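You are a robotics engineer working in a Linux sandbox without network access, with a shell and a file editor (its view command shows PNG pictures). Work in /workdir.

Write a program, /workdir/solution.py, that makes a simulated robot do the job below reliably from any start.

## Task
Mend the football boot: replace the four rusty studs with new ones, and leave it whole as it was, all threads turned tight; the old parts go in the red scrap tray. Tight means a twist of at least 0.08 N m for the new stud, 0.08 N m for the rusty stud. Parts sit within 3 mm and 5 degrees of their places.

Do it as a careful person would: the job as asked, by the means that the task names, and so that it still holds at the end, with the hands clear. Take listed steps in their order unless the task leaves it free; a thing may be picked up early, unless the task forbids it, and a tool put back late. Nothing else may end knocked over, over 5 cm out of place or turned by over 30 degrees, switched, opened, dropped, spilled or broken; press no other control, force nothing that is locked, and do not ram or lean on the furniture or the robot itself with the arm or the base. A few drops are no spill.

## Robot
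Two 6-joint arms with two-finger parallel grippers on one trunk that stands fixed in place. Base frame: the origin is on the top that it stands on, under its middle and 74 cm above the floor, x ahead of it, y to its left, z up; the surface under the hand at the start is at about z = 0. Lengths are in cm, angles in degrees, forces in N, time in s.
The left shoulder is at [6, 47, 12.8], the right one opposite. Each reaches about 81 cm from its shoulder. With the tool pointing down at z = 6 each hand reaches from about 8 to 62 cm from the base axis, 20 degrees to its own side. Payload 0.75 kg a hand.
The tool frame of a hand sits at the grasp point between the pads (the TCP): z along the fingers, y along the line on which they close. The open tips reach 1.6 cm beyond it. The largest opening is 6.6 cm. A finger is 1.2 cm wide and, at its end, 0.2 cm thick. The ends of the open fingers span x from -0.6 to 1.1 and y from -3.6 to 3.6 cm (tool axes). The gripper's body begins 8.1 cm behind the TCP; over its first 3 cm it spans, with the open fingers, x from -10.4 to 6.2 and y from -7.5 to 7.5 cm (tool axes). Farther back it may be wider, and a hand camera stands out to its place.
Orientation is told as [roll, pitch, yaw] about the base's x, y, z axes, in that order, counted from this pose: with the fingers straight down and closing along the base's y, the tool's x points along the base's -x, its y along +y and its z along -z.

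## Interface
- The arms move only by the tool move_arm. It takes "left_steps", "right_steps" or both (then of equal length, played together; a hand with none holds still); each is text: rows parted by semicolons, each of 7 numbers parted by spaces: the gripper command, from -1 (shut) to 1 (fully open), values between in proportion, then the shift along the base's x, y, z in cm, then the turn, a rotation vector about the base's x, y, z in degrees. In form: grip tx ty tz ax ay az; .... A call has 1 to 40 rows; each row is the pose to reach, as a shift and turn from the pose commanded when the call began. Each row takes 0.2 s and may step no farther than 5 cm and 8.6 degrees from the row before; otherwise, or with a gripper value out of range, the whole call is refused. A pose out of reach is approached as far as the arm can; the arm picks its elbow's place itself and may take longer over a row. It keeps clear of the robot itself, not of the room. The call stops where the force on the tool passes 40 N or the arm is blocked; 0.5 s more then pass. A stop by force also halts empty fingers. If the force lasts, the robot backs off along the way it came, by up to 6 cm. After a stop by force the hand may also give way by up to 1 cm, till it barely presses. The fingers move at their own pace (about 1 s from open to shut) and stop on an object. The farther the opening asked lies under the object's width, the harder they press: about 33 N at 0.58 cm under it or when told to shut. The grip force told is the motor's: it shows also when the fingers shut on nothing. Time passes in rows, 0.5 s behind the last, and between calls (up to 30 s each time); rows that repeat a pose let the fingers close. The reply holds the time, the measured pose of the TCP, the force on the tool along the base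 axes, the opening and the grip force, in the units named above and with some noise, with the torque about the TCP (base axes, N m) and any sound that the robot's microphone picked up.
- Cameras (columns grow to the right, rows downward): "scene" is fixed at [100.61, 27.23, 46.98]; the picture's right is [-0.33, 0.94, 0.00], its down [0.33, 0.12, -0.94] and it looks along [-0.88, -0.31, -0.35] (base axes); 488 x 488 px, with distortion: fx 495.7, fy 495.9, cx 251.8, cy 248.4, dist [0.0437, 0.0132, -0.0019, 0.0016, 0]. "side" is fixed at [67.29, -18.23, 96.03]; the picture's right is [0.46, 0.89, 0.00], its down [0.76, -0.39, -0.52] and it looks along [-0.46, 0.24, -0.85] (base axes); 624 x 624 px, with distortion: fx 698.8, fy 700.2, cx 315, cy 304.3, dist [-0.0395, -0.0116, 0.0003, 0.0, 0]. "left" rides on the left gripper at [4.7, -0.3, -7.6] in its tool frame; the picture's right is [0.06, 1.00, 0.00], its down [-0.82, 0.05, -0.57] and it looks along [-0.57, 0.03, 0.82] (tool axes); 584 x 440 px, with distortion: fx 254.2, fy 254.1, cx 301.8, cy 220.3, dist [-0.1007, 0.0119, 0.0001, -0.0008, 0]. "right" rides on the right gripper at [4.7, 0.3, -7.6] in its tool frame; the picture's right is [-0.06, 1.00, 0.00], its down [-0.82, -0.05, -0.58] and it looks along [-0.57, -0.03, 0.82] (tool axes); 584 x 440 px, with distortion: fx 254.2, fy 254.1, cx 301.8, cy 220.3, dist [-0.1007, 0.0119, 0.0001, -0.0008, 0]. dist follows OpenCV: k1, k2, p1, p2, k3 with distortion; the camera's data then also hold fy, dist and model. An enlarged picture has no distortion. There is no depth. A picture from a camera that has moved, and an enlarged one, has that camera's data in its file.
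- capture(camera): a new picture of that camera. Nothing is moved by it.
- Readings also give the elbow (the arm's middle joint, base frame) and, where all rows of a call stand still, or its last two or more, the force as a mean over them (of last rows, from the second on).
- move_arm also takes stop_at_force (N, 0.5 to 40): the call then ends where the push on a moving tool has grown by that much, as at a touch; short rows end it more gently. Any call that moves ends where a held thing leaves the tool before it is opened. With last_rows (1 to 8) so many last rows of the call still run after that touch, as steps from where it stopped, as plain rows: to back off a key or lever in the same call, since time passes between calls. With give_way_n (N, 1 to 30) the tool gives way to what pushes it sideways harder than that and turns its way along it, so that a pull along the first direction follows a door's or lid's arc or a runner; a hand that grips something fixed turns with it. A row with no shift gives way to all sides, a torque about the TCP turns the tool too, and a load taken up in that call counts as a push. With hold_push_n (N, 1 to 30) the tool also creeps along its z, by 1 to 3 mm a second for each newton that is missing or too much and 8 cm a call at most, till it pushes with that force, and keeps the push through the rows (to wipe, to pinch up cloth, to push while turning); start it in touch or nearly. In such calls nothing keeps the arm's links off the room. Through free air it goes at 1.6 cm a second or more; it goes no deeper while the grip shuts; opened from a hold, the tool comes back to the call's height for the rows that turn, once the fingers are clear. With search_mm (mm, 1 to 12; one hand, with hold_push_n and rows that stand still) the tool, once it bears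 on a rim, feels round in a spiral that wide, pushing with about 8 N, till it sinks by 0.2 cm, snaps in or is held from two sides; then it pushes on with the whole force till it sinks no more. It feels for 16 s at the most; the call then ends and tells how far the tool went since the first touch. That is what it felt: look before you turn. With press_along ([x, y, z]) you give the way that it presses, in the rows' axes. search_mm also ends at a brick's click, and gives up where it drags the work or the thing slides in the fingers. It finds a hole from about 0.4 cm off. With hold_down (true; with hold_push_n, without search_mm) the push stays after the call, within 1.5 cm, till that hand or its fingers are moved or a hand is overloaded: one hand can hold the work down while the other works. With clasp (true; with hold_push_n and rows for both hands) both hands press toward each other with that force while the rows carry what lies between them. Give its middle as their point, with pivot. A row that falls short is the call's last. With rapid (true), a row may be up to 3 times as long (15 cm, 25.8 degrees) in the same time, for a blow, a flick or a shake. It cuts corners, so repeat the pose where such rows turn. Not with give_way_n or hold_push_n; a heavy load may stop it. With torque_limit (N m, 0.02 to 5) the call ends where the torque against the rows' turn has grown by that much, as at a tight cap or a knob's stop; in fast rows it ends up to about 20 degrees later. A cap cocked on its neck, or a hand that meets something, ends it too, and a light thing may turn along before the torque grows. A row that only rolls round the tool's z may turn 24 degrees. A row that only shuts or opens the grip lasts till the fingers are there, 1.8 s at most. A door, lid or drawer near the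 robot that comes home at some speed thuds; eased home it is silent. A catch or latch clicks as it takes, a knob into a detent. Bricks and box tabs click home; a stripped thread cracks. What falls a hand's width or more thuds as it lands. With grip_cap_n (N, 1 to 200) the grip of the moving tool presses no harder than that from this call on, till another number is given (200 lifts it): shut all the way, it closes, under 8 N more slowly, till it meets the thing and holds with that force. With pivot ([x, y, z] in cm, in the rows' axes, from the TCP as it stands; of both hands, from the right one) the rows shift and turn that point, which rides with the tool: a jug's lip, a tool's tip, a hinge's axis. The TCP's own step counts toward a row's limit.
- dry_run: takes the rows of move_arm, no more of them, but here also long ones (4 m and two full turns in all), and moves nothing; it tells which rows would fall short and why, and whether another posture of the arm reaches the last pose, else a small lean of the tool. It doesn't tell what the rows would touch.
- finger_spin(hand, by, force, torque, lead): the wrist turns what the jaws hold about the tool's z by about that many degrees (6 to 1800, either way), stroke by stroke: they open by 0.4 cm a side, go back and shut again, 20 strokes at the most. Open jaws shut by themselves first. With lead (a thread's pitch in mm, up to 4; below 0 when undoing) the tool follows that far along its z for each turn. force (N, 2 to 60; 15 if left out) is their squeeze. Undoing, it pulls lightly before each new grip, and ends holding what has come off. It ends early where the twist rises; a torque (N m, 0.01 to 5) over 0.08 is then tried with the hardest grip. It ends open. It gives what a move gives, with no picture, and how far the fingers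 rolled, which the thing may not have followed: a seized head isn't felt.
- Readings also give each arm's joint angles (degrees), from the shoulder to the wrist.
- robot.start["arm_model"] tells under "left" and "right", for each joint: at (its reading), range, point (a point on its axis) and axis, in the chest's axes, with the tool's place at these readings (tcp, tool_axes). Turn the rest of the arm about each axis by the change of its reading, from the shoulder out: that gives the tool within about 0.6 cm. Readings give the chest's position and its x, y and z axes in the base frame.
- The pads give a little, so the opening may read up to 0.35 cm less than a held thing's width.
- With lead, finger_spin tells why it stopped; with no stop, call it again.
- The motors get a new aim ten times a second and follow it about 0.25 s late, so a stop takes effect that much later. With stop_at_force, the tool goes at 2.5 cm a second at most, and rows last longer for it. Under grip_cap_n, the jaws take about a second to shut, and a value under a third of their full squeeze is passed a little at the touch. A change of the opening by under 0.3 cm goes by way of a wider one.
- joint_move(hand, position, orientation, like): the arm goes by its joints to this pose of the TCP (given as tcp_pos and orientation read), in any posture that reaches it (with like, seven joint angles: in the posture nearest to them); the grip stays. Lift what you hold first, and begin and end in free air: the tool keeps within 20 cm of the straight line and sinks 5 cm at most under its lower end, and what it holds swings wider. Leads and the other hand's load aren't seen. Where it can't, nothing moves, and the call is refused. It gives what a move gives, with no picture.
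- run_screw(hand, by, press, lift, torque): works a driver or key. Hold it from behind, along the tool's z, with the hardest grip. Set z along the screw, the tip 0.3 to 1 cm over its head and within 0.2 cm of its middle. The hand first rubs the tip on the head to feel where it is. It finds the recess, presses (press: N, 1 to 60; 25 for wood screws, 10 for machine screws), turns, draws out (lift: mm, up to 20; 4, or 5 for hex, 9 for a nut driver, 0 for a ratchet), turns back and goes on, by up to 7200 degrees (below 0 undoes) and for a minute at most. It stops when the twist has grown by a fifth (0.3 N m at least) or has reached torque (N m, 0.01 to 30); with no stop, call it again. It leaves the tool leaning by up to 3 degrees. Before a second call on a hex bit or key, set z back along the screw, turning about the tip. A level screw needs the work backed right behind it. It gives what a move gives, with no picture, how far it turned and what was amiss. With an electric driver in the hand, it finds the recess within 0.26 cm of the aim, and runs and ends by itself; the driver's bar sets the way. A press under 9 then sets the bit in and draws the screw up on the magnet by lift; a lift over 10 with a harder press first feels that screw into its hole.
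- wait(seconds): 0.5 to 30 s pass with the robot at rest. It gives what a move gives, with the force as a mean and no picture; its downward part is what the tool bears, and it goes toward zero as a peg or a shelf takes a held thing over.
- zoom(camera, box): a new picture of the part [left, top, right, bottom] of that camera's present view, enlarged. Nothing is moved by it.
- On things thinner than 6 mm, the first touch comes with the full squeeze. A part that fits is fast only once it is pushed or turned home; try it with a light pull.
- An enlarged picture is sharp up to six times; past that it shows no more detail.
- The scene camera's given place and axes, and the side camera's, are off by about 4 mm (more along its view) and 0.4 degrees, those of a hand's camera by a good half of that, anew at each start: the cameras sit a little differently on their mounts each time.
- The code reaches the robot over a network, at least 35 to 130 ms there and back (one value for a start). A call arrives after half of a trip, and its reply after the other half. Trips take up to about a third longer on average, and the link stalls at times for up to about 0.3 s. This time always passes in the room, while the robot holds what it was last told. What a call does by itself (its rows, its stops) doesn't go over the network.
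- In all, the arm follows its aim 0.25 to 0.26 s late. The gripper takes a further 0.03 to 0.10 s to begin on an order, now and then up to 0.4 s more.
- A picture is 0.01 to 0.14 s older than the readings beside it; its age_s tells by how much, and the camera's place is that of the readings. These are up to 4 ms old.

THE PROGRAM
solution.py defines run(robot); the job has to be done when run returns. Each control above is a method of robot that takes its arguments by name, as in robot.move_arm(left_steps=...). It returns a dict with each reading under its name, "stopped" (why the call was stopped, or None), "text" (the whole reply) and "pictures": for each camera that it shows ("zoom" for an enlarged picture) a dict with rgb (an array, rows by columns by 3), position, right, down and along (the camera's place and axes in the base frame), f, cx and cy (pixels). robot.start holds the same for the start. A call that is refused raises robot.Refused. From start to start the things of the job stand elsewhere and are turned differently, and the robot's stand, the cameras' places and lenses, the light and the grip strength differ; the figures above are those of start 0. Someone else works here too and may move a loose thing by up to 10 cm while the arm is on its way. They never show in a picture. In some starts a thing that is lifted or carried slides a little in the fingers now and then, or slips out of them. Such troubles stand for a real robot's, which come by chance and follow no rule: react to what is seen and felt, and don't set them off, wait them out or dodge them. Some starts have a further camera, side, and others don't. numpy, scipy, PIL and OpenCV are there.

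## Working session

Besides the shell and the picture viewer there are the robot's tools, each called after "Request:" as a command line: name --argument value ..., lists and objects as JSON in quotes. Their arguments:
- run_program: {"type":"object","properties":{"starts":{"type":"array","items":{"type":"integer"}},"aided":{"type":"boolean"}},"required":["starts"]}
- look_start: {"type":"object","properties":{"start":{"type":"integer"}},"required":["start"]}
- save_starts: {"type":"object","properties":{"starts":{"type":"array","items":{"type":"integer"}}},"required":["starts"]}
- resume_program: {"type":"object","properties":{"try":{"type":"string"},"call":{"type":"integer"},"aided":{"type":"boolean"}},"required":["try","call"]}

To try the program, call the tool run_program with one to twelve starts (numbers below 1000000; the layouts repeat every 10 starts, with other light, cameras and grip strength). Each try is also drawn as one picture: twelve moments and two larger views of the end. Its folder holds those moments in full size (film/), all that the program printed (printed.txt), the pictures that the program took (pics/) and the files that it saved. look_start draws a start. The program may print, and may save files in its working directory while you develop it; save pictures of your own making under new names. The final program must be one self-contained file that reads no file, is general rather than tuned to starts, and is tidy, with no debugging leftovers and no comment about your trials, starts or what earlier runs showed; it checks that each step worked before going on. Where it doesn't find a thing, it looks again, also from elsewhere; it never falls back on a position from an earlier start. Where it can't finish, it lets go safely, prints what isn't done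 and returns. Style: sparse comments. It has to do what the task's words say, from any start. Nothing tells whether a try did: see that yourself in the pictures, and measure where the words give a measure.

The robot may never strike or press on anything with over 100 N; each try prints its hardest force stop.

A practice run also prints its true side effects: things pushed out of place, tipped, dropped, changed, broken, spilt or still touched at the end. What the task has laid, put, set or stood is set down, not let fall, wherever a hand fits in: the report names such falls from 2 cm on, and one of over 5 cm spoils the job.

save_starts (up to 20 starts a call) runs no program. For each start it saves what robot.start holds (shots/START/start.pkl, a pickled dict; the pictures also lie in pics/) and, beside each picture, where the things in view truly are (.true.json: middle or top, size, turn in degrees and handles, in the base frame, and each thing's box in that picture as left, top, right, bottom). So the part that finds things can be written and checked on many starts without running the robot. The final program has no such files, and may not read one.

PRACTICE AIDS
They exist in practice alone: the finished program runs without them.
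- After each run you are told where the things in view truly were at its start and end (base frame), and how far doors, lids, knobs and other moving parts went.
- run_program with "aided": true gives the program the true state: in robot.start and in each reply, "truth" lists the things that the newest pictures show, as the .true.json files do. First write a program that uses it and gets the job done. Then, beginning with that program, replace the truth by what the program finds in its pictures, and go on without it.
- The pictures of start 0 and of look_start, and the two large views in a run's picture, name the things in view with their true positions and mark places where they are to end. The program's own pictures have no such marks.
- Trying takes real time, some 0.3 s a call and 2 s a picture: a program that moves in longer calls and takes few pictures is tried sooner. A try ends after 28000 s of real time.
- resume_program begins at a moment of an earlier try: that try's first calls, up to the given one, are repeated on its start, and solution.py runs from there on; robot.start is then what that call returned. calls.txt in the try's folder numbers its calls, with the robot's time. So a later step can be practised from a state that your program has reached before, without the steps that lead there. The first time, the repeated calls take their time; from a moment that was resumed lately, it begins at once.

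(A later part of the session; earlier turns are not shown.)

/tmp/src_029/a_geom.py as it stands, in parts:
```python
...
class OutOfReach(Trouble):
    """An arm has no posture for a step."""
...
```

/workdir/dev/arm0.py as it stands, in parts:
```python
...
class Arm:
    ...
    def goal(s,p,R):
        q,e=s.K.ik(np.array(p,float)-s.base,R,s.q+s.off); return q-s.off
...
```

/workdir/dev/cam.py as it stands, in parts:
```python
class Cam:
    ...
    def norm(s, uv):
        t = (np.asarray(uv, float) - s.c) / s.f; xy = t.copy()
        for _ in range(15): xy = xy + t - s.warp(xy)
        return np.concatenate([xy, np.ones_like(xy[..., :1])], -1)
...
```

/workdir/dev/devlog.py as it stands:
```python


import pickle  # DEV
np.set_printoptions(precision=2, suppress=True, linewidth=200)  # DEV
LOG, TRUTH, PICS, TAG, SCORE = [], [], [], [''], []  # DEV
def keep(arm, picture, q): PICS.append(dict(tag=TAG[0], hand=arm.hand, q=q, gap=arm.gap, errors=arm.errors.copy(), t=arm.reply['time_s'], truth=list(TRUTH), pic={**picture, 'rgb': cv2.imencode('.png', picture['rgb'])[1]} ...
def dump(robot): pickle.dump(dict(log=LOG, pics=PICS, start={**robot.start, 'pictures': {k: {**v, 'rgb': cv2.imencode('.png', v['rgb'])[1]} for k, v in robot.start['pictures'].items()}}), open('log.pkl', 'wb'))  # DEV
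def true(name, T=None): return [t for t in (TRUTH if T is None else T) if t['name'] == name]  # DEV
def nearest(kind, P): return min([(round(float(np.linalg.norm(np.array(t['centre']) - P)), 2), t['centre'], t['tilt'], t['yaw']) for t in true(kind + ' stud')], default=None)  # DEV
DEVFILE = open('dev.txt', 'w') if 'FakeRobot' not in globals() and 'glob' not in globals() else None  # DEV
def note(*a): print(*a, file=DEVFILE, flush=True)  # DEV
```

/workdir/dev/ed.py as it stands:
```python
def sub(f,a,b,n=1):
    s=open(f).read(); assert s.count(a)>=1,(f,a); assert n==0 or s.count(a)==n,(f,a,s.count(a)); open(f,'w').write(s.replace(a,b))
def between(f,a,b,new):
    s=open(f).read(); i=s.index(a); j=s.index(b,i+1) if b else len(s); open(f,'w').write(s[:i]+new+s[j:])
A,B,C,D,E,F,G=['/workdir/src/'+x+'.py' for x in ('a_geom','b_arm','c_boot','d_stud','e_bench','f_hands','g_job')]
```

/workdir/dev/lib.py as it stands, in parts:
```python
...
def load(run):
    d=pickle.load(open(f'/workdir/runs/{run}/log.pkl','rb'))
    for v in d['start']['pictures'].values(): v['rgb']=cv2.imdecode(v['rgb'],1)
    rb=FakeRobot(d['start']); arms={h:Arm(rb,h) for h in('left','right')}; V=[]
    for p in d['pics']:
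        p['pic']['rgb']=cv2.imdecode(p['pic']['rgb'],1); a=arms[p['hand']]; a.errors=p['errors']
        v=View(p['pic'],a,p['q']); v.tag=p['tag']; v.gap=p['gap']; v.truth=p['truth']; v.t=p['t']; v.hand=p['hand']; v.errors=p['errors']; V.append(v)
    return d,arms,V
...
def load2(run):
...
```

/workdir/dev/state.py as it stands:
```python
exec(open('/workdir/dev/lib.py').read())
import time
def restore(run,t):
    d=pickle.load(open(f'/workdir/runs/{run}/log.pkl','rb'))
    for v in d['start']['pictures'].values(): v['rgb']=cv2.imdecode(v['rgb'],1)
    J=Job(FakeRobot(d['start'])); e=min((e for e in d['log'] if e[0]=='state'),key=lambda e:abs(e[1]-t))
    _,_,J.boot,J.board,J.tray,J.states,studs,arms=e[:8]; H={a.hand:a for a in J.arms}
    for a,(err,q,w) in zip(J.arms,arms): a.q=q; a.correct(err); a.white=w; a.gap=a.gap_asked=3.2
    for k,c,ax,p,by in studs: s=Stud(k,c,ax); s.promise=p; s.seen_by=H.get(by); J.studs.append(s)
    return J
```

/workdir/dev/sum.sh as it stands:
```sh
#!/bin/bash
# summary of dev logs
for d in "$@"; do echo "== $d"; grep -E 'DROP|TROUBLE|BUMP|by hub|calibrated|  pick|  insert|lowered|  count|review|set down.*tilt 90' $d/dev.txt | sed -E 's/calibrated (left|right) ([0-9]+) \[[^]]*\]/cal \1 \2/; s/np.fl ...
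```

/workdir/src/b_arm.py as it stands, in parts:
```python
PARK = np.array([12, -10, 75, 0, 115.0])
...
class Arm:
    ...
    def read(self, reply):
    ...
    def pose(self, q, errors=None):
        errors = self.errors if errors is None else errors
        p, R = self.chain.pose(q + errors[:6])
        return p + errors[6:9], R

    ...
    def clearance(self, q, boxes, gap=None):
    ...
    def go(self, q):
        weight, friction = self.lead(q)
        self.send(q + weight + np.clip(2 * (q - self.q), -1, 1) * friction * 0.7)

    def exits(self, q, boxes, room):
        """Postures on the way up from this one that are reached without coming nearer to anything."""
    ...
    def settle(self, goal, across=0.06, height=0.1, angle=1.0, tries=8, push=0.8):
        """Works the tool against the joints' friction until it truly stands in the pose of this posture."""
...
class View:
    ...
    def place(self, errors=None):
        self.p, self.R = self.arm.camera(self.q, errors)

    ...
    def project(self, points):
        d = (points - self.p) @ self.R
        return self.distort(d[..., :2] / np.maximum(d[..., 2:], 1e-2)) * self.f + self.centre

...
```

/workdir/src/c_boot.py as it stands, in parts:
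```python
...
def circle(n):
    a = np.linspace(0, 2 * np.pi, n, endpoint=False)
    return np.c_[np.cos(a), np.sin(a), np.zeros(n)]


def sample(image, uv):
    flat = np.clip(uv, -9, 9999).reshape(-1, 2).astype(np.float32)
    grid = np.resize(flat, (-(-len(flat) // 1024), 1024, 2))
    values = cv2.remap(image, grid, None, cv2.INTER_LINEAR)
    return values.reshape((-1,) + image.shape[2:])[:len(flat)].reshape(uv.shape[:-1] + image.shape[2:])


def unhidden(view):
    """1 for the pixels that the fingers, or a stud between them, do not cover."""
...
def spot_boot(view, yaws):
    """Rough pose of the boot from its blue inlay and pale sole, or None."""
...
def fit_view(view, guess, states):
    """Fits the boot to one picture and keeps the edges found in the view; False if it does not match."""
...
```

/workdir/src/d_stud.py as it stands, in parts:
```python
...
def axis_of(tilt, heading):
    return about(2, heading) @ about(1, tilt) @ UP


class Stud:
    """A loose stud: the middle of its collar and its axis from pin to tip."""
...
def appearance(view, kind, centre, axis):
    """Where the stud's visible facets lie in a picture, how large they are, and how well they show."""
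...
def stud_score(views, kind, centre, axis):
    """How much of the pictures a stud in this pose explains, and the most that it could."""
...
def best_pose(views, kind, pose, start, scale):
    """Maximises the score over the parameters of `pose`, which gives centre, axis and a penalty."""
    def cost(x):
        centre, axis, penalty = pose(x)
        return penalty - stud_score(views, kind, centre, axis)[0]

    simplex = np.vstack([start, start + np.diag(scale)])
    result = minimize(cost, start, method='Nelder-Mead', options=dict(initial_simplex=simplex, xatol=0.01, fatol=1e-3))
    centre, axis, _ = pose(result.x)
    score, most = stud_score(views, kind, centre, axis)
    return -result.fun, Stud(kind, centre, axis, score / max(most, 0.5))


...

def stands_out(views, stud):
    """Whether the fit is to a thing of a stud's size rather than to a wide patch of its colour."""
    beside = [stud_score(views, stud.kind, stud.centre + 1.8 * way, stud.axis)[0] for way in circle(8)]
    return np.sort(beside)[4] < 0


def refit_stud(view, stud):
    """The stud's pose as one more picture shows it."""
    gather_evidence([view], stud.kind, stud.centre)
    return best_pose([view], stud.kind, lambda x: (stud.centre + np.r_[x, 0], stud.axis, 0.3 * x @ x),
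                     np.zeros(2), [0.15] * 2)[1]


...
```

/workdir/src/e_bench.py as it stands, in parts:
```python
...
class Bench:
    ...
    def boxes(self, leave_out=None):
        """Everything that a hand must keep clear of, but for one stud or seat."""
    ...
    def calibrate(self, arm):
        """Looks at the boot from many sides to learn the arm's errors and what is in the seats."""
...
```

```bash
cd /workdir && cat > dev/t40.py <<'E'
exec(open('/workdir/dev/lib.py').read())
d,arms,V=load('032_start72')
st=['rusty','new','rusty','rusty','new','rusty']
cal=[v for v in V if v.tag=='cal' and v.hand=='left']
print(len(cal),[round(v.t) for v in cal])
a=arms['left']
for part in (cal[:11],cal[11:]):
    a.errors=np.zeros(15); ok=[]
    for v in part:
        v.place()
        g=np.array([30.78,-1.42,0,0,0,-0.06]); f=fit_view(v,g,st)
        if not f:
            g=spot_boot(v,np.arange(-42,43,6)); f=g is not None and fit_view(v,g,st)
        print(f, v.boot, v.q.round(0), len(v.edges[0]), round(v.edges[4],2))
        if f: ok.append(v)
    b,m=calibrate(a,ok); print(b,m,a.errors)
    ok=[v for v in ok if fit_view(v,b,st)]
    b,m=calibrate(a,ok); print(b,m,a.errors)
E
python3 dev/t40.py; grep -h calibrated runs/0[23]*/dev.txt | sed -E 's/\[[^]]*\]//g' | awk '{print $2,$3,$4}' | sort -k3 -n | tail -20
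```

```text
22 [62, 64, 67, 69, 72, 74, 77, 79, 82, 84, 86, 96, 98, 100, 103, 105, 108, 110, 114, 116, 120, 122]
True [33.03 -0.96  2.64 -4.64  1.92  3.58] [  36.   -1.  103.   42.   57. -164.] 88 1.0
True [30.5  -0.88  0.13 -3.68  5.71  0.88] [  70.   11.   69.  -10.   80. -141.] 73 1.0
True [31.23 -0.93  0.66 -3.45  3.03 -0.18] [  62.   38.   29.   -2.  113. -120.] 84 1.0
True [30.8  -0.85  0.83 -3.64  4.13  1.51] [ 59.   6.  78.   5.  72. -73.] 89 0.99
True [30.84 -0.56  0.34 -3.8   5.43  0.33] [ 66.  34.  42.  -8. 105.  17.] 66 1.0
True [30.98 -0.96  1.44 -4.64  5.11  1.3 ] [54. 22. 63. 16. 82. 61.] 68 1.0
True [30.45 -0.13 -0.7  -2.93  5.9   1.57] [ 76.   7.  85. -30.  69.  70.] 90 1.0
True [30.26 -0.97  0.22 -3.99  5.41  0.92] [ 68.  11.  72. -14.  75. 108.] 83 1.0
True [31.1  -1.03  1.1  -4.52  4.53  1.64] [ 58.  19.  68.  12.  82. 118.] 72 0.99
True [30.64 -1.15  0.43 -3.58  4.66  0.04] [ 65.  32.  37.   3. 103. 130.] 78 1.0
True [30.87 -0.59  0.21 -4.19  5.84  1.95] [ 69.   8.  87. -18.  60. 159.] 63 1.0
[31.63 -0.43  0.    0.    0.   -0.39] [1.19 0.62 1.07 1.11 0.82 0.72 0.86 0.93 1.28 0.93 3.39] [ 1.84  0.83 -0.19 -5.24  0.34 -0.47 -0.05  0.04  0.24 -0.21 -0.1   0.34 -0.3  -0.14  0.02]
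[31.63 -0.43  0.    0.    0.   -0.37] [1.25 0.64 1.16 1.14 0.87 0.75 0.84 0.93 1.29 0.94 3.31] [ 1.84  0.83 -0.17 -5.23  0.33 -0.45 -0.04  0.04  0.26 -0.22 -0.11  0.35 -0.33 -0.13  0.02]
True [30.9  -1.37  1.54 -4.77  3.32  1.67] [ 53.   5.  82.   3.  64. 112.] 56 1.0
True [31.18 -0.59  0.82 -4.17  4.71  2.33] [ 61.  -7. 104.  -1.  40. 105.] 63 0.98
True [32.   -1.04  2.25 -4.95  3.48  2.86] [ 44.  -3. 102.  37.  54.  81.] 76 1.0
True [30.25 -1.14  0.48 -4.19  5.37  0.38] [62. 19. 58. -8. 86. 67.] 78 1.0
True [30.4  -0.97  0.62 -4.15  5.31 -0.82] [ 63.  33.  31.  -0. 109.  48.] 76 1.0
True [31.15 -0.8   1.29 -4.22  3.36  1.17] [ 53.  27.  54.  12.  89. -27.] 61 1.0
True [31.35  0.18 -0.33 -3.15  5.74  2.52] [ 74.  13.  87. -41.  60. -63.] 47 1.0
True [31.55 -0.65  2.21 -3.51  2.45 -0.27] [ 38.  41.  28.  38. 107. -71.] 75 0.97
True [32.63 -0.93  2.29 -4.48  2.46  3.  ] [ 37.  10.  90.  49.  80. -82.] 59 0.98
True [31.36 -0.6   0.72 -4.34  3.26  2.36] [  61.   10.   83.  -10.   58. -100.] 41 0.98
True [31.33 -0.91  1.23 -4.24  3.32  1.96] [  54.   13.   74.    8.   71. -103.] 66 1.0
[31.76 -0.38  0.    0.    0.    0.34] [0.85 0.64 0.54 1.01 1.51 0.47 1.06 0.61 0.74 0.91 0.62] [ 1.62  0.55  0.14 -5.11  0.19  0.04 -0.01 -0.02  0.23 -0.21 -0.04  0.33 -0.14 -0.09  0.01]
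[31.76 -0.38  0.    0.    0.    0.34] [0.94 0.65 0.49 1.02 1.48 0.59 1.06 0.58 0.59 0.89 0.59] [ 1.62  0.54  0.14 -5.11  0.19  0.04 -0.01 -0.02  0.22 -0.21 -0.04  0.33 -0.15 -0.09  0.01]
left 11 1.0458586807459023
left 11 1.0535385459211852
left 11 1.0599007333443209
right 11 1.1057836348761945
left 11 1.1306068346920104
left 11 1.1352686389743658
right 11 1.1353435868236277
left 11 1.1973909274075383
right 10 1.214297774938464
left 11 1.2158816306617313
left 11 1.2169065740635685
right 11 1.244619726834154
left 11 1.4779751688641207
right 11 1.7274954617052516
left 11 1.8176448772295222
left 11 1.8399823762066416
left 11 2.0195885627055796
left 11 2.3364018106585456
right 9 7.249245252451336
left 10 7.944870963037881
```

```bash
cd /workdir && cat dev/t25.py; python3 -c "import scipy,numpy,cv2;print(scipy.__version__,numpy.__version__,cv2.__version__)"; ls runs | tr '\n' ' '; df -h /workdir | tail -1
```

```text
exec(open('dev/lib.py').read())
import re
for run in sys.argv[1:]:
    d,arms,V=load2(run); S=[v for v in V if v.tag=='stud']; L=[l for l in open(f'runs/{run}/dev.txt') if l.startswith('  inspect')]
    for k,l in enumerate(L):
        m=re.search(r'inspect \w+ (\w+) \[(.*?)\].*\] \(([0-9.]+), \[(.*?)\], (\d+), (\S+)\)',l)
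        if not m or m[1]!='new' or float(m[3])>1.3: continue
        vs=S[3*k:3*k+3]; vs[0].arm.errors=vs[0].errors
        f=fit_stud(vs,'new',np.r_[np.array(m[2].split(),float)[:2],.9]); print(run[-2:],'true',m[5],'fit',f.tilt,LOG[-1][1][:3],'' if abs(f.tilt-int(m[5]))<8 else '<<<<<<')
1.16.1 2.3.5 4.12.0
002_start4 003_start0 003_start2 004_start0 005_start0 006_start0 007_start0 008_start0 009_start0 010_start0 011_start0 012_start0 013_start0 014_start0 015_start0 016_start18 016_start4 017_start0 018_start0 019_start0 020_start10 020_start11 020_start12 020_start13 020_start14 020_start15 020_start16 020_start17 020_start19 020_start28 021_start0 021_start2 021_start3 021_start7 022_start7 023_start7 024_start0 024_start2 024_start4 024_start8 025_start20 025_start21 025_start22 025_start23 025_start24 025_start25 025_start26 025_start27 025_start28 025_start29 026_start31 026_start34 026_start35 026_start36 026_start37 026_start38 026_start39 026_start44 027_start40 027_start42 027_start43 027_start46 027_start47 027_start49 027_start54 027_start64 028_start50 029_start51 029_start52 029_start53 029_start55 029_start57 029_start58 030_start65 030_start66 031_start67 031_start68 031_start69 031_start71 032_start72 032_start73 032_start74 032_start75 /dev/vda        252G  7.7G   74G  10% /
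```

```bash
cd /workdir && W=230 dev/sum.sh runs/032_start73 | grep -v -E '^cal|count' | head -70
```

```text
== runs/032_start73
DROP left Load(kind='rusty', pitch=0) [30.1  9.8 17.5] 179.0
TROUBLE test drop
       by hub right [78. 29. 79. -1. 73. 60.] [ 80.  48.  48.  -5. 103. 151.] False False
       by hub right [ 80.  48.  48.  -5. 103. 151.] [ 78.  30.  80.  -1.  71. -14.] False False
  pick right rusty pitch 0 lean 0 cost 0.1 3.2 shift [-0.06 -0.02  0.  ] match 0.91 (0.36, [15.6, -0.1, 0.9], 0, 29.0)
       by hub left [ -4.   6. 118.  21.  61. 158.] [14. 19. 99. -5. 81. 69.] False False
  pick left new pitch 0 lean 0 cost 0.0 3.2 shift [-0.01  0.02  0.  ] match 0.77 (0.39, [39.2, 40.7, 1.1], 0, -119.0)
DROP left Load(kind='new', pitch=np.int64(0)) [31.   9.4 21.3] 660.5
TROUBLE test drop
  pick left new pitch 5 lean 5 cost 1.3 3.2 shift [-0.03  0.01  0.  ] match 0.75 (0.39, [39.0, 18.4, 1.1], 0, -176.0)
  insert 0 left pitch 5 cost 0.3 elbow 61 shift [0.07 0.03 0.  ] 0.91 [32.28 -0.65  0.05 -0.06 -0.17  0.08] stud off (([0.02, 0.  , 0.1 ]), 1)
DROP left Load(kind='new', pitch=np.int64(5)) [30.5  9.6 20. ] 739.8
     lowered 0 0 [ 0.38 -0.21  3.29] 0.0 -2.9
TROUBLE the stud has slipped out of the fingers
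  pick right new pitch 10 lean 10 cost 1.2 3.2 shift [-0.01  0.01  0.  ] match 0.78 (0.41, [44.3, -6.2, 1.1], 0, -15.0)
DROP right Load(kind='new', pitch=np.int64(10)) [33.9 -7.4 19.4] 827.1
TROUBLE test drop
TROUBLE the fingers missed the collar
       by hub right [ 80.  53.  31.  -4. 115. 157.] [78. 29. 79. -1. 73. 66.] False False
  pick left new pitch -20 lean 20 cost 3.3 3.2 shift [0.05 0.02 0.  ] match 0.78 (0.44, [35.5, 17.2, 1.1], 0, 30.0)
  insert 0 left pitch -20 cost 1.3 elbow 94 shift [0.07 0.03 0.  ] 0.66 [32.28 -0.65  0.05 -0.06 -0.17  0.08] stud off (([-0.06,  0.01,  0.12]), 0)
DROP left Load(kind='new', pitch=np.int64(-20)) [29.3 11.2 19.8] 996.2
     lowered 0 0 [-0.62  1.02  3.18] 0.0 -1.2
TROUBLE the stud has slipped out of the fingers
  pick right new pitch 65 lean 25 cost 2.9 3.2 shift [-0.03  0.04  0.  ] match 0.98 (0.45, [15.7, -0.1, 0.9], 90, -1.0)
  insert 5 right pitch 65 cost 4.4 elbow 36 shift [ 0.1  -0.05  0.  ] 0.91 [32.28 -0.65  0.05 -0.06 -0.17  0.08] stud off (([-0.02,  0.  ,  0.07]), 1)
     lowered 0 0 [ 0.01 -0.02 -0.12] 1.64 11.6
  pick left new pitch 95 lean 5 cost 2.2 3.2 shift [ 0.07 -0.16  0.  ] match 0.96 (0.31, [20.1, 14.3, 0.9], 90, 114.0)
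  set down left [16.   0.   0.9] tilt 90 lean 5 [-0.01  0.05  0.02] 1.61 1205.3
       by hub right [  76.   16.  103.    5.   45. -143.] [78. 29. 79. -1. 73. 74.] False False
  pick left new pitch 60 lean 30 cost 2.0 3.2 shift [0.02 0.13 0.  ] match 0.87 (0.4, [15.6, 0.2, 0.9], 90, -180.0)
  insert 0 left pitch 60 cost 3.8 elbow 51 shift [-0.02 -0.05  0.  ] 0.93 [32.29 -0.63  0.03  0.03  0.18  0.23] stud off (([-0.13, -0.06,  0.39]), 1)
     lowered 0 0 [-0.05 -0.06  0.24] 1.61 11.3
  pick right new pitch 105 lean 6 cost 0.7 3.2 shift [-0.05 -0.02  0.  ] match 0.88 (0.31, [30.2, -29.7, 1.3], 111, -178.0)
TROUBLE the fingers missed the collar
  pick left new pitch 95 lean 5 cost 0.9 3.2 shift [-0.17 -0.08  0.  ] match -1.00 (2.44, [21.6, 16.2, 0.9], 112, 42.0)
TROUBLE the stud is no longer where it was seen
  pick right new pitch 120 lean 9 cost 3.2 2.6 shift [-0.03  0.02  0.  ] match 0.87 (0.34, [30.8, -31.3, 1.3], 111, -145.0)
  set down right [16.   0.   0.9] tilt 90 lean 30 [ 0.05  0.11 -0.1 ] 1.61 1461.5
       by hub right [ 80.  53.  31.  -5. 115. 158.] [78. 29. 79. -1. 73. 67.] False False
       by hub right [78. 29. 79. -1. 73. 67.] [ 78.  29.  79.  -1.  73. -53.] False False
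       by hub left [78. 28. 81.  0. 73. 83.] [ 75.  16. 104.   7.  45. -13.] False False
       by hub left [ 75.  15. 104.   6.  45. -13.] [  75.   16.  104.    7.   45. -133.] False False
  pick left new pitch 60 lean 30 cost 2.9 3.2 shift [0.01 0.03 0.  ] match 0.89 (0.43, [15.6, 0.4, 0.9], 90, 0.0)
       by hub left [ 73.  13. 116.  21.  25. -34.] [ 83.  32.  72. -62.  79. -81.] False False
  insert 3 left pitch 60 cost 4.7 elbow 72 shift [-0.05 -0.02  0.  ] 0.93 [32.29 -0.64 -0.03 -0.06 -0.65 -0.01] stud off (([ 0.02, -0.  ,  0.29]), 1)
     lowered 0 0 [-0.11  0.01  0.11] 1.61 9.7
  pick left new pitch 90 lean 21 cost 0.8 3.2 shift [-0.04  0.13  0.  ] match 1.03 (0.44, [21.6, 16.2, 0.9], 112, 42.0)
  set down left [16.   0.   0.9] tilt 90 lean 0 [ 0.01 -0.06  0.15] 1.64 1678.2
       by hub right [  80.   52.   32.   -5.  114. -164.] [  76.   16.  103.    5.   45. -142.] False False
       by hub right [  76.   16.  102.    5.   45. -142.] [78. 29. 79. -1. 73. 75.] False False
       by hub left [  74.   16.  102.    7.   46. -138.] [77. 29. 79.  0. 73. 79.] False False
  pick left new pitch 55 lean 35 cost 3.3 3.2 shift [0.01 0.09 0.  ] match 0.90 (0.37, [16.3, -0.1, 0.9], 90, 2.0)
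       by hub left [ 72.  12. 119.  32.  19. -44.] [ 85.   9. 104. -62.  50. -89.] False False
  insert 2 left pitch 55 cost 4.5 elbow 104 shift [ 0.07 -0.07  0.  ] 0.82 [32.26 -0.6  -0.04  0.13 -0.69 -0.12] stud off (([-0.06, -0.11,  0.18]), 1)
     lowered 0 0 [ 0.03 -0.16  0.26] 1.61 9.5
     lowered 0.28 0 [ 0.02 -0.01  0.26] 1.61 11.8
STEP review [] 1863.1
  review ['new', 'new', 'new', 'new', 'new', 'new']
```

```bash
cd /workdir && cat > dev/t41.py <<'E'
exec(open('dev/lib.py').read())
import re
out=[]
for run in sys.argv[1:]:
    try: d,arms,V=load2(run)
    except Exception as e: print(run,'skip',e); continue
    S=[v for v in V if v.tag=='stud']; L=[l for l in open(f'runs/{run}/dev.txt') if l.startswith('  inspect')]
    if not 0<=len(S)-3*len(L)<=3: print(run,'mismatch',len(S),len(L)); continue
    for k,l in enumerate(L):
        m=re.search(r'inspect \w+ (\w+) \[(.*?)\] tilt (\S+) (\S+) match (\S+) .*\] \(([0-9.]+), \[(.*?)\], (\d+), (\S+)\)',l)
        if not m or m[1]!='new' or float(m[5])<0.5: continue
        vs=S[3*k:3*k+3]; vs[0].arm.errors=vs[0].errors
        c=np.array(m[2].split(),float); ax=axis_of(float(m[3]),float(m[4])); row=[]
        if not 0<c[2]<3.3: continue
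        for v in vs:
            v.focus=c; w,size,vis=appearance(v,'new',c,ax)
            g=cv2.GaussianBlur(v.rgb[...,1].astype(np.float32),(0,0),0.03*v.f[0]/np.linalg.norm(c-v.p))/v.arm.white[1]
            s=sample(g,v.project(w)); wt=size*sample(unhidden(v),v.project(w))+1e-9
            mean=np.average(s,weights=wt); row.append((np.sqrt(np.average((s-mean)**2,weights=wt))/mean, mean))
        out.append((run,k,float(m[6]),float(m[5]),float(m[3]),*np.median(row,0)))
pickle.dump(out,open('v/t41.pkl','wb'))
T=np.array([o[2:] for o in out if o[2]<1.6]); print(len(T)); print(np.percentile(T,[0,1,5,50,100],axis=0))
for o in out:
    if o[2]>=1.6: print(o[0],o[1],np.round(o[2:],2))
E
time python3 dev/t41.py $(ls runs | grep -E '^0(2[5-9]|3[12])')
```

```text
028_start50 skip list index out of range
347
[[  0.13   0.64   0.      nan   0.  ]
 [  0.19   0.69   0.      nan   0.  ]
 [  0.28   0.71   0.      nan   0.47]
 [  0.63   0.77   0.      nan   0.55]
 [  1.55   1.09 180.      nan   0.75]]
025_start29 13 [ 14.7    0.51 111.     0.2    0.27]
029_start52 12 [ 11.64   0.92 111.     0.05   0.25]
029_start52 14 [13.89  1.08 33.    0.09  0.35]
029_start52 18 [14.18  1.14 90.    0.06  0.35]
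029_start52 20 [14.36  1.3  33.    0.04  0.33]
029_start52 21 [ 14.21   0.91 111.     0.06   0.23]
029_start53 7 [ 11.14   0.82 111.      nan   0.22]
029_start53 10 [ 13.56   0.81 111.     0.05   0.34]
029_start53 12 [ 12.27   0.54 111.     0.05   0.33]
029_start53 14 [ 14.95   0.81 111.     0.21   0.35]
029_start57 7 [12.53  0.6  33.    0.06  0.32]
029_start58 5 [14.92  1.29 33.    0.07  0.35]
032_start72 8 [13.91  0.95 33.    0.03  0.33]
032_start72 16 [13.82  0.81 90.    0.05  0.29]
032_start72 35 [13.44  0.8  90.    0.07  0.3 ]
032_start72 39 [ 14.09   0.92 111.     0.05   0.29]
032_start72 43 [13.61  0.84 90.    0.05  0.34]
032_start72 70 [14.46  1.09 33.    0.07  0.34]
032_start72 71 [14.06  1.14 90.    0.07  0.35]
032_start72 79 [ 15.42   0.67 111.     0.04   0.32]/workdir/dev/t41.py:19: RuntimeWarning: invalid value encountered in scalar divide
  mean=np.average(s,weights=wt); row.append((np.sqrt(np.average((s-mean)**2,weights=wt))/mean, mean))

real	0m45.707s
user	0m42.787s
sys	0m2.609s
```

```bash
cd /workdir && python3 - <<'E'
import pickle,numpy as np
o=pickle.load(open('v/t41.pkl','rb'))
T=[x for x in o if x[2]<1.6]
for x in sorted(T,key=lambda x:np.nan_to_num(x[5]))[:14]: print(x[0],x[1],np.round(x[2:],2))
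print(np.nanpercentile([x[5] for x in T],[5,25,50,75,95]))
print()
for x in sorted(T,key=lambda x:x[6])[:10]: print(x[0],x[1],np.round(x[2:],2))
E
```

```text
029_start55 1 [0.83 0.72 0.    nan 0.  ]
029_start55 2 [  0.81   1.01 111.      nan   0.  ]
029_start55 3 [0.82 0.71 0.    nan 0.  ]
029_start55 4 [0.87 0.7  0.    nan 0.  ]
029_start55 5 [ 0.86  0.93 90.     nan  0.  ]
029_start58 6 [2.9e-01 8.8e-01 1.8e+02 1.5e-01 5.6e-01]
027_start54 5 [8.6e-01 9.1e-01 1.8e+02 1.6e-01 6.4e-01]
032_start74 9 [  0.86   0.91 180.     0.18   0.57]
026_start31 6 [0.44 0.74 0.   0.18 0.53]
027_start64 6 [  0.9    0.91 180.     0.19   0.59]
032_start74 5 [  0.85   0.93 180.     0.2    0.72]
025_start26 4 [0.36 0.74 0.   0.2  0.54]
026_start44 5 [  0.82   0.91 180.     0.2    0.73]
029_start52 4 [0.35 0.77 0.   0.21 0.54]
[0.22812958 0.26649329 0.30536798 0.35411588 0.43288312]

029_start55 1 [0.83 0.72 0.    nan 0.  ]
029_start55 2 [  0.81   1.01 111.      nan   0.  ]
029_start55 3 [0.82 0.71 0.    nan 0.  ]
029_start55 4 [0.87 0.7  0.    nan 0.  ]
029_start55 5 [ 0.86  0.93 90.     nan  0.  ]
032_start73 7 [  0.36   0.86 111.     0.55   0.43]
026_start36 7 [0.52 0.73 0.   0.24 0.44]
031_start71 12 [0.41 0.75 0.   0.27 0.44]
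032_start72 9 [1.52 0.89 0.   0.35 0.45]
032_start73 11 [  0.34   0.8  111.     0.69   0.46]
```

```bash
cd /workdir && python3 - <<'E'
exec(open('dev/ed.py').read())
sub(C,'''    grid = np.resize(flat, (-(-len(flat) // 1024), 1024, 2))
    values = cv2.remap(image, grid, None, cv2.INTER_LINEAR)
''','''    values = cv2.remap(image, np.resize(flat, (len(flat) // 1024 + 1, 1024, 2)), None, cv2.INTER_LINEAR)
''')
between(D,"    simplex = np.vstack","    centre, axis, _ = pose(result.x)",'''    options = dict(initial_simplex=np.vstack([start, start + np.diag(scale)]), xatol=0.01, fatol=1e-3)
    result = minimize(cost, start, method='Nelder-Mead', bounds=start[:, None] + np.outer(scale, (-12, 12)), options=options)
''')
between(D,"def stands_out","def refit_stud",'''def contrast(view, stud):
    shade = cv2.GaussianBlur(view.rgb[..., 1] / view.arm.white[1], (0, 0), 2)
    return sample(shade, view.project(appearance(view, stud.kind, stud.centre, stud.axis)[0])).std()


def stands_out(views, stud):
    """Whether the fit is to a thing of a stud's size and shine rather than to a patch of its colour."""
    beside = [stud_score(views, stud.kind, stud.centre + 1.8 * way, stud.axis)[0] for way in circle(8)]
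    return np.sort(beside)[4] < 0 and (stud.kind == 'rusty' or np.median([contrast(view, stud) for view in views]) > 0.06)


''')
s=open('dev/t41.py').read()
s=s.replace("row.append((np.sqrt(np.average((s-mean)**2,weights=wt))/mean, mean))","row.append((contrast(v,Stud('new',c,ax)), mean))")
open('dev/t41.py','w').write(s)
E
python3 dev/t41.py $(ls runs | grep -E '^0(2[5-9]|3[12])' | grep -v 029_start55)
```

```text
028_start50 skip list index out of range
342
[[  0.13   0.64   0.     0.09   0.43]
 [  0.19   0.69   0.     0.09   0.46]
 [  0.28   0.71   0.     0.11   0.49]
 [  0.62   0.77   0.     0.15   0.56]
 [  1.55   1.09 180.     0.31   0.75]]
025_start29 13 [ 14.7    0.51 111.     0.1    0.27]
029_start52 12 [ 11.64   0.92 111.     0.12   0.25]
029_start52 14 [13.89  1.08 33.    0.1   0.35]
029_start52 18 [14.18  1.14 90.    0.03  0.35]
029_start52 20 [14.36  1.3  33.    0.01  0.33]
029_start52 21 [ 14.21   0.91 111.     0.11   0.23]
029_start53 7 [ 11.14   0.82 111.     0.1    0.22]
029_start53 10 [ 13.56   0.81 111.     0.04   0.34]
029_start53 12 [ 12.27   0.54 111.     0.11   0.33]
029_start53 14 [ 14.95   0.81 111.     0.1    0.35]
029_start57 7 [12.53  0.6  33.    0.12  0.32]
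029_start58 5 [14.92  1.29 33.    0.09  0.35]
032_start72 8 [13.91  0.95 33.    0.02  0.33]
032_start72 16 [13.82  0.81 90.    0.12  0.29]
032_start72 35 [13.44  0.8  90.    0.14  0.3 ]
032_start72 39 [ 14.09   0.92 111.     0.05   0.29]
032_start72 43 [13.61  0.84 90.    0.14  0.34]
032_start72 70 [14.46  1.09 33.    0.03  0.34]
032_start72 71 [14.06  1.14 90.    0.03  0.35]
032_start72 79 [ 15.42   0.67 111.     0.01   0.32]
```

```bash
cd /workdir && python3 - <<'E'
exec(open('dev/ed.py').read())
between(D,"def contrast","def stands_out",'''def shine(view, stud):
    """How bright the brighter facets of a stud are, against the white of the sole."""
    world, size, _ = appearance(view, stud.kind, stud.centre, stud.axis)
    shades = sample(cv2.GaussianBlur(view.rgb[..., 1] / view.arm.white[1], (0, 0), 2), view.project(world))
    return np.quantile(shades, 0.85, weights=size + 1e-9, method='inverted_cdf')


''')
s=open('dev/t41.py').read()
s=s.replace("row.append((contrast(v,Stud('new',c,ax)), mean))","row.append((shine(v,Stud('new',c,ax)), np.sqrt(np.average((s-mean)**2,weights=wt)), np.percentile(sample(g,v.project(w)),85), mean))")
open('dev/t41.py','w').write(s)
E
python3 dev/t41.py $(ls runs | grep -E '^0(2[5-9]|3[12])' | grep -v 029_start55)
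```

```text
028_start50 skip list index out of range
342
[[  0.13   0.64   0.     0.52   0.09   0.51   0.43]
 [  0.19   0.69   0.     0.56   0.11   0.53   0.46]
 [  0.28   0.71   0.     0.61   0.12   0.57   0.49]
 [  0.62   0.77   0.     0.73   0.17   0.67   0.56]
 [  1.55   1.09 180.     1.2    0.34   1.08   0.75]]
025_start29 13 [ 14.7    0.51 111.     0.33   0.05   0.32   0.27]
029_start52 12 [ 11.64   0.92 111.     0.25   0.01   0.25   0.25]
029_start52 14 [13.89  1.08 33.    0.42  0.04  0.4   0.35]
029_start52 18 [14.18  1.14 90.    0.37  0.02  0.37  0.35]
029_start52 20 [14.36  1.3  33.    0.34  0.02  0.34  0.33]
029_start52 21 [ 14.21   0.91 111.     0.23   0.01   0.23   0.23]
029_start53 7 [ 11.14   0.82 111.     0.22   0.01   0.22   0.22]
029_start53 10 [ 13.56   0.81 111.     0.36   0.02   0.35   0.34]
029_start53 12 [ 12.27   0.54 111.     0.35   0.01   0.34   0.33]
029_start53 14 [ 14.95   0.81 111.     0.39   0.07   0.39   0.35]
029_start57 7 [12.53  0.6  33.    0.33  0.02  0.33  0.32]
029_start58 5 [14.92  1.29 33.    0.37  0.03  0.37  0.35]
032_start72 8 [13.91  0.95 33.    0.34  0.01  0.34  0.33]
032_start72 16 [13.82  0.81 90.    0.32  0.02  0.33  0.29]
032_start72 35 [13.44  0.8  90.    0.31  0.02  0.3   0.3 ]
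032_start72 39 [ 14.09   0.92 111.     0.31   0.02   0.31   0.29]
032_start72 43 [13.61  0.84 90.    0.36  0.01  0.36  0.34]
032_start72 70 [14.46  1.09 33.    0.35  0.02  0.35  0.34]
032_start72 71 [14.06  1.14 90.    0.37  0.02  0.37  0.35]
032_start72 79 [ 15.42   0.67 111.     0.33   0.01   0.32   0.32]
```

```bash
cd /workdir && python3 - <<'E'
exec(open('dev/ed.py').read())
between(D,"def shine","def refit_stud",'''def shine(view, stud):
    """How bright the brighter facets of a stud are, against the white of the sole."""
    world = appearance(view, stud.kind, stud.centre, stud.axis)[0]
    return np.percentile(sample(view.rgb[..., 1], view.project(world)), 85) / view.arm.white[1]


def stands_out(views, stud):
    """Whether the fit is to a thing of a stud's size and shine rather than to a patch of its colour."""
    beside = [stud_score(views, stud.kind, stud.centre + 1.8 * way, stud.axis)[0] for way in circle(8)]
    return np.sort(beside)[4] < 0 and (stud.kind == 'rusty' or np.median([shine(view, stud) for view in views]) > 0.45)


''')
# stuck arm
between(B,"    def way(self","    def settle(",'''    def way(self, start, goal, boxes, room=2):
        """Postures that lead to the goal, rising at either end as far as that needs it; None if there are none."""
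        ends = np.minimum(self.clearance(np.array([start, goal]), boxes) - 0.25, room)
        swing = np.minimum(np.abs(goal - start)[:5].max() / 10, room)

        def clear(a, b):
            part = np.linspace(0, 1, int(np.clip(np.abs(a - b).max() / 2, 8, 60)))
            wanted = np.minimum(ends[0] + 6 * part, ends[1] + 6 * (1 - part)).clip(max=max(swing, ends.min()))
            return (self.clearance(a + np.outer(part, b - a), boxes) >= wanted).all()

        if clear(start, goal):
            return [goal]
        ways = itertools.product(self.exits(start, boxes, ends[0]), self.exits(goal, boxes, ends[1]))
        ways = sorted(ways, key=lambda way: np.abs(np.diff([start, *way, goal], axis=0))[:, :5].max(1).sum())
        return next(([*way, goal] for way in ways[:40] + ways[40::6] if clear(*way)), None)

    def travel(self, goal, boxes):
        way = self.way(self.q, goal, boxes)
        if way is None:
            first, second = np.r_[PARK, self.q[5]], np.r_[PARK, goal[5]]
            out = self.way(self.q, first, boxes) or self.way(self.q, first, boxes, 0.5)
            back = self.way(second, goal, boxes)
            note('       by hub', self.hand, self.q.round(0), goal.round(0), out is None, back is None)  # DEV
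            if out is None or back is None:
                raise OutOfReach(f'no clear way for the {self.hand} arm')
            way = [*out, second, *back]
        for before, q in zip([self.q, *way], way):
            if np.any(q != before):
                self.go(q)

''')
E
cat > dev/t42.py <<'E'
exec(open('dev/state.py').read())
J=restore('032_start72',4059.4); a=J.arms[1]; print(a.q, a.clearance(a.q,J.boxes()))
for k,b in enumerate(J.boxes()):
    c=a.clearance(a.q,[b])
    if c<5: print(k,b,c)
for room in (2,1,0.5): print(room,a.way(a.q,np.r_[PARK,a.q[5]],J.boxes(),room))
E
python3 dev/t42.py
```

```text
[ 81.52  49.09  41.5   -0.18  88.41 -86.39] 2.3102961087382075
0 [ 0.  0. 35.  0.  5.  5. 35.] 2.3102961087382075
24 [14.56  9.15  1.13  0.    0.85  0.85  1.13] 3.9744878981693335
2 None
1 [array([ 81.52,  51.05,  28.18,  -0.18,  99.77, -86.39]), array([ 12.  , -10.  ,  75.  ,   0.  , 115.  , -86.39]), array([ 12.  , -10.  ,  75.  ,   0.  , 115.  , -86.39])]
0.5 [array([ 81.52,  51.05,  28.18,  -0.18,  99.77, -86.39]), array([ 12.  , -10.  ,  75.  ,   0.  , 115.  , -86.39]), array([ 12.  , -10.  ,  75.  ,   0.  , 115.  , -86.39])]
```

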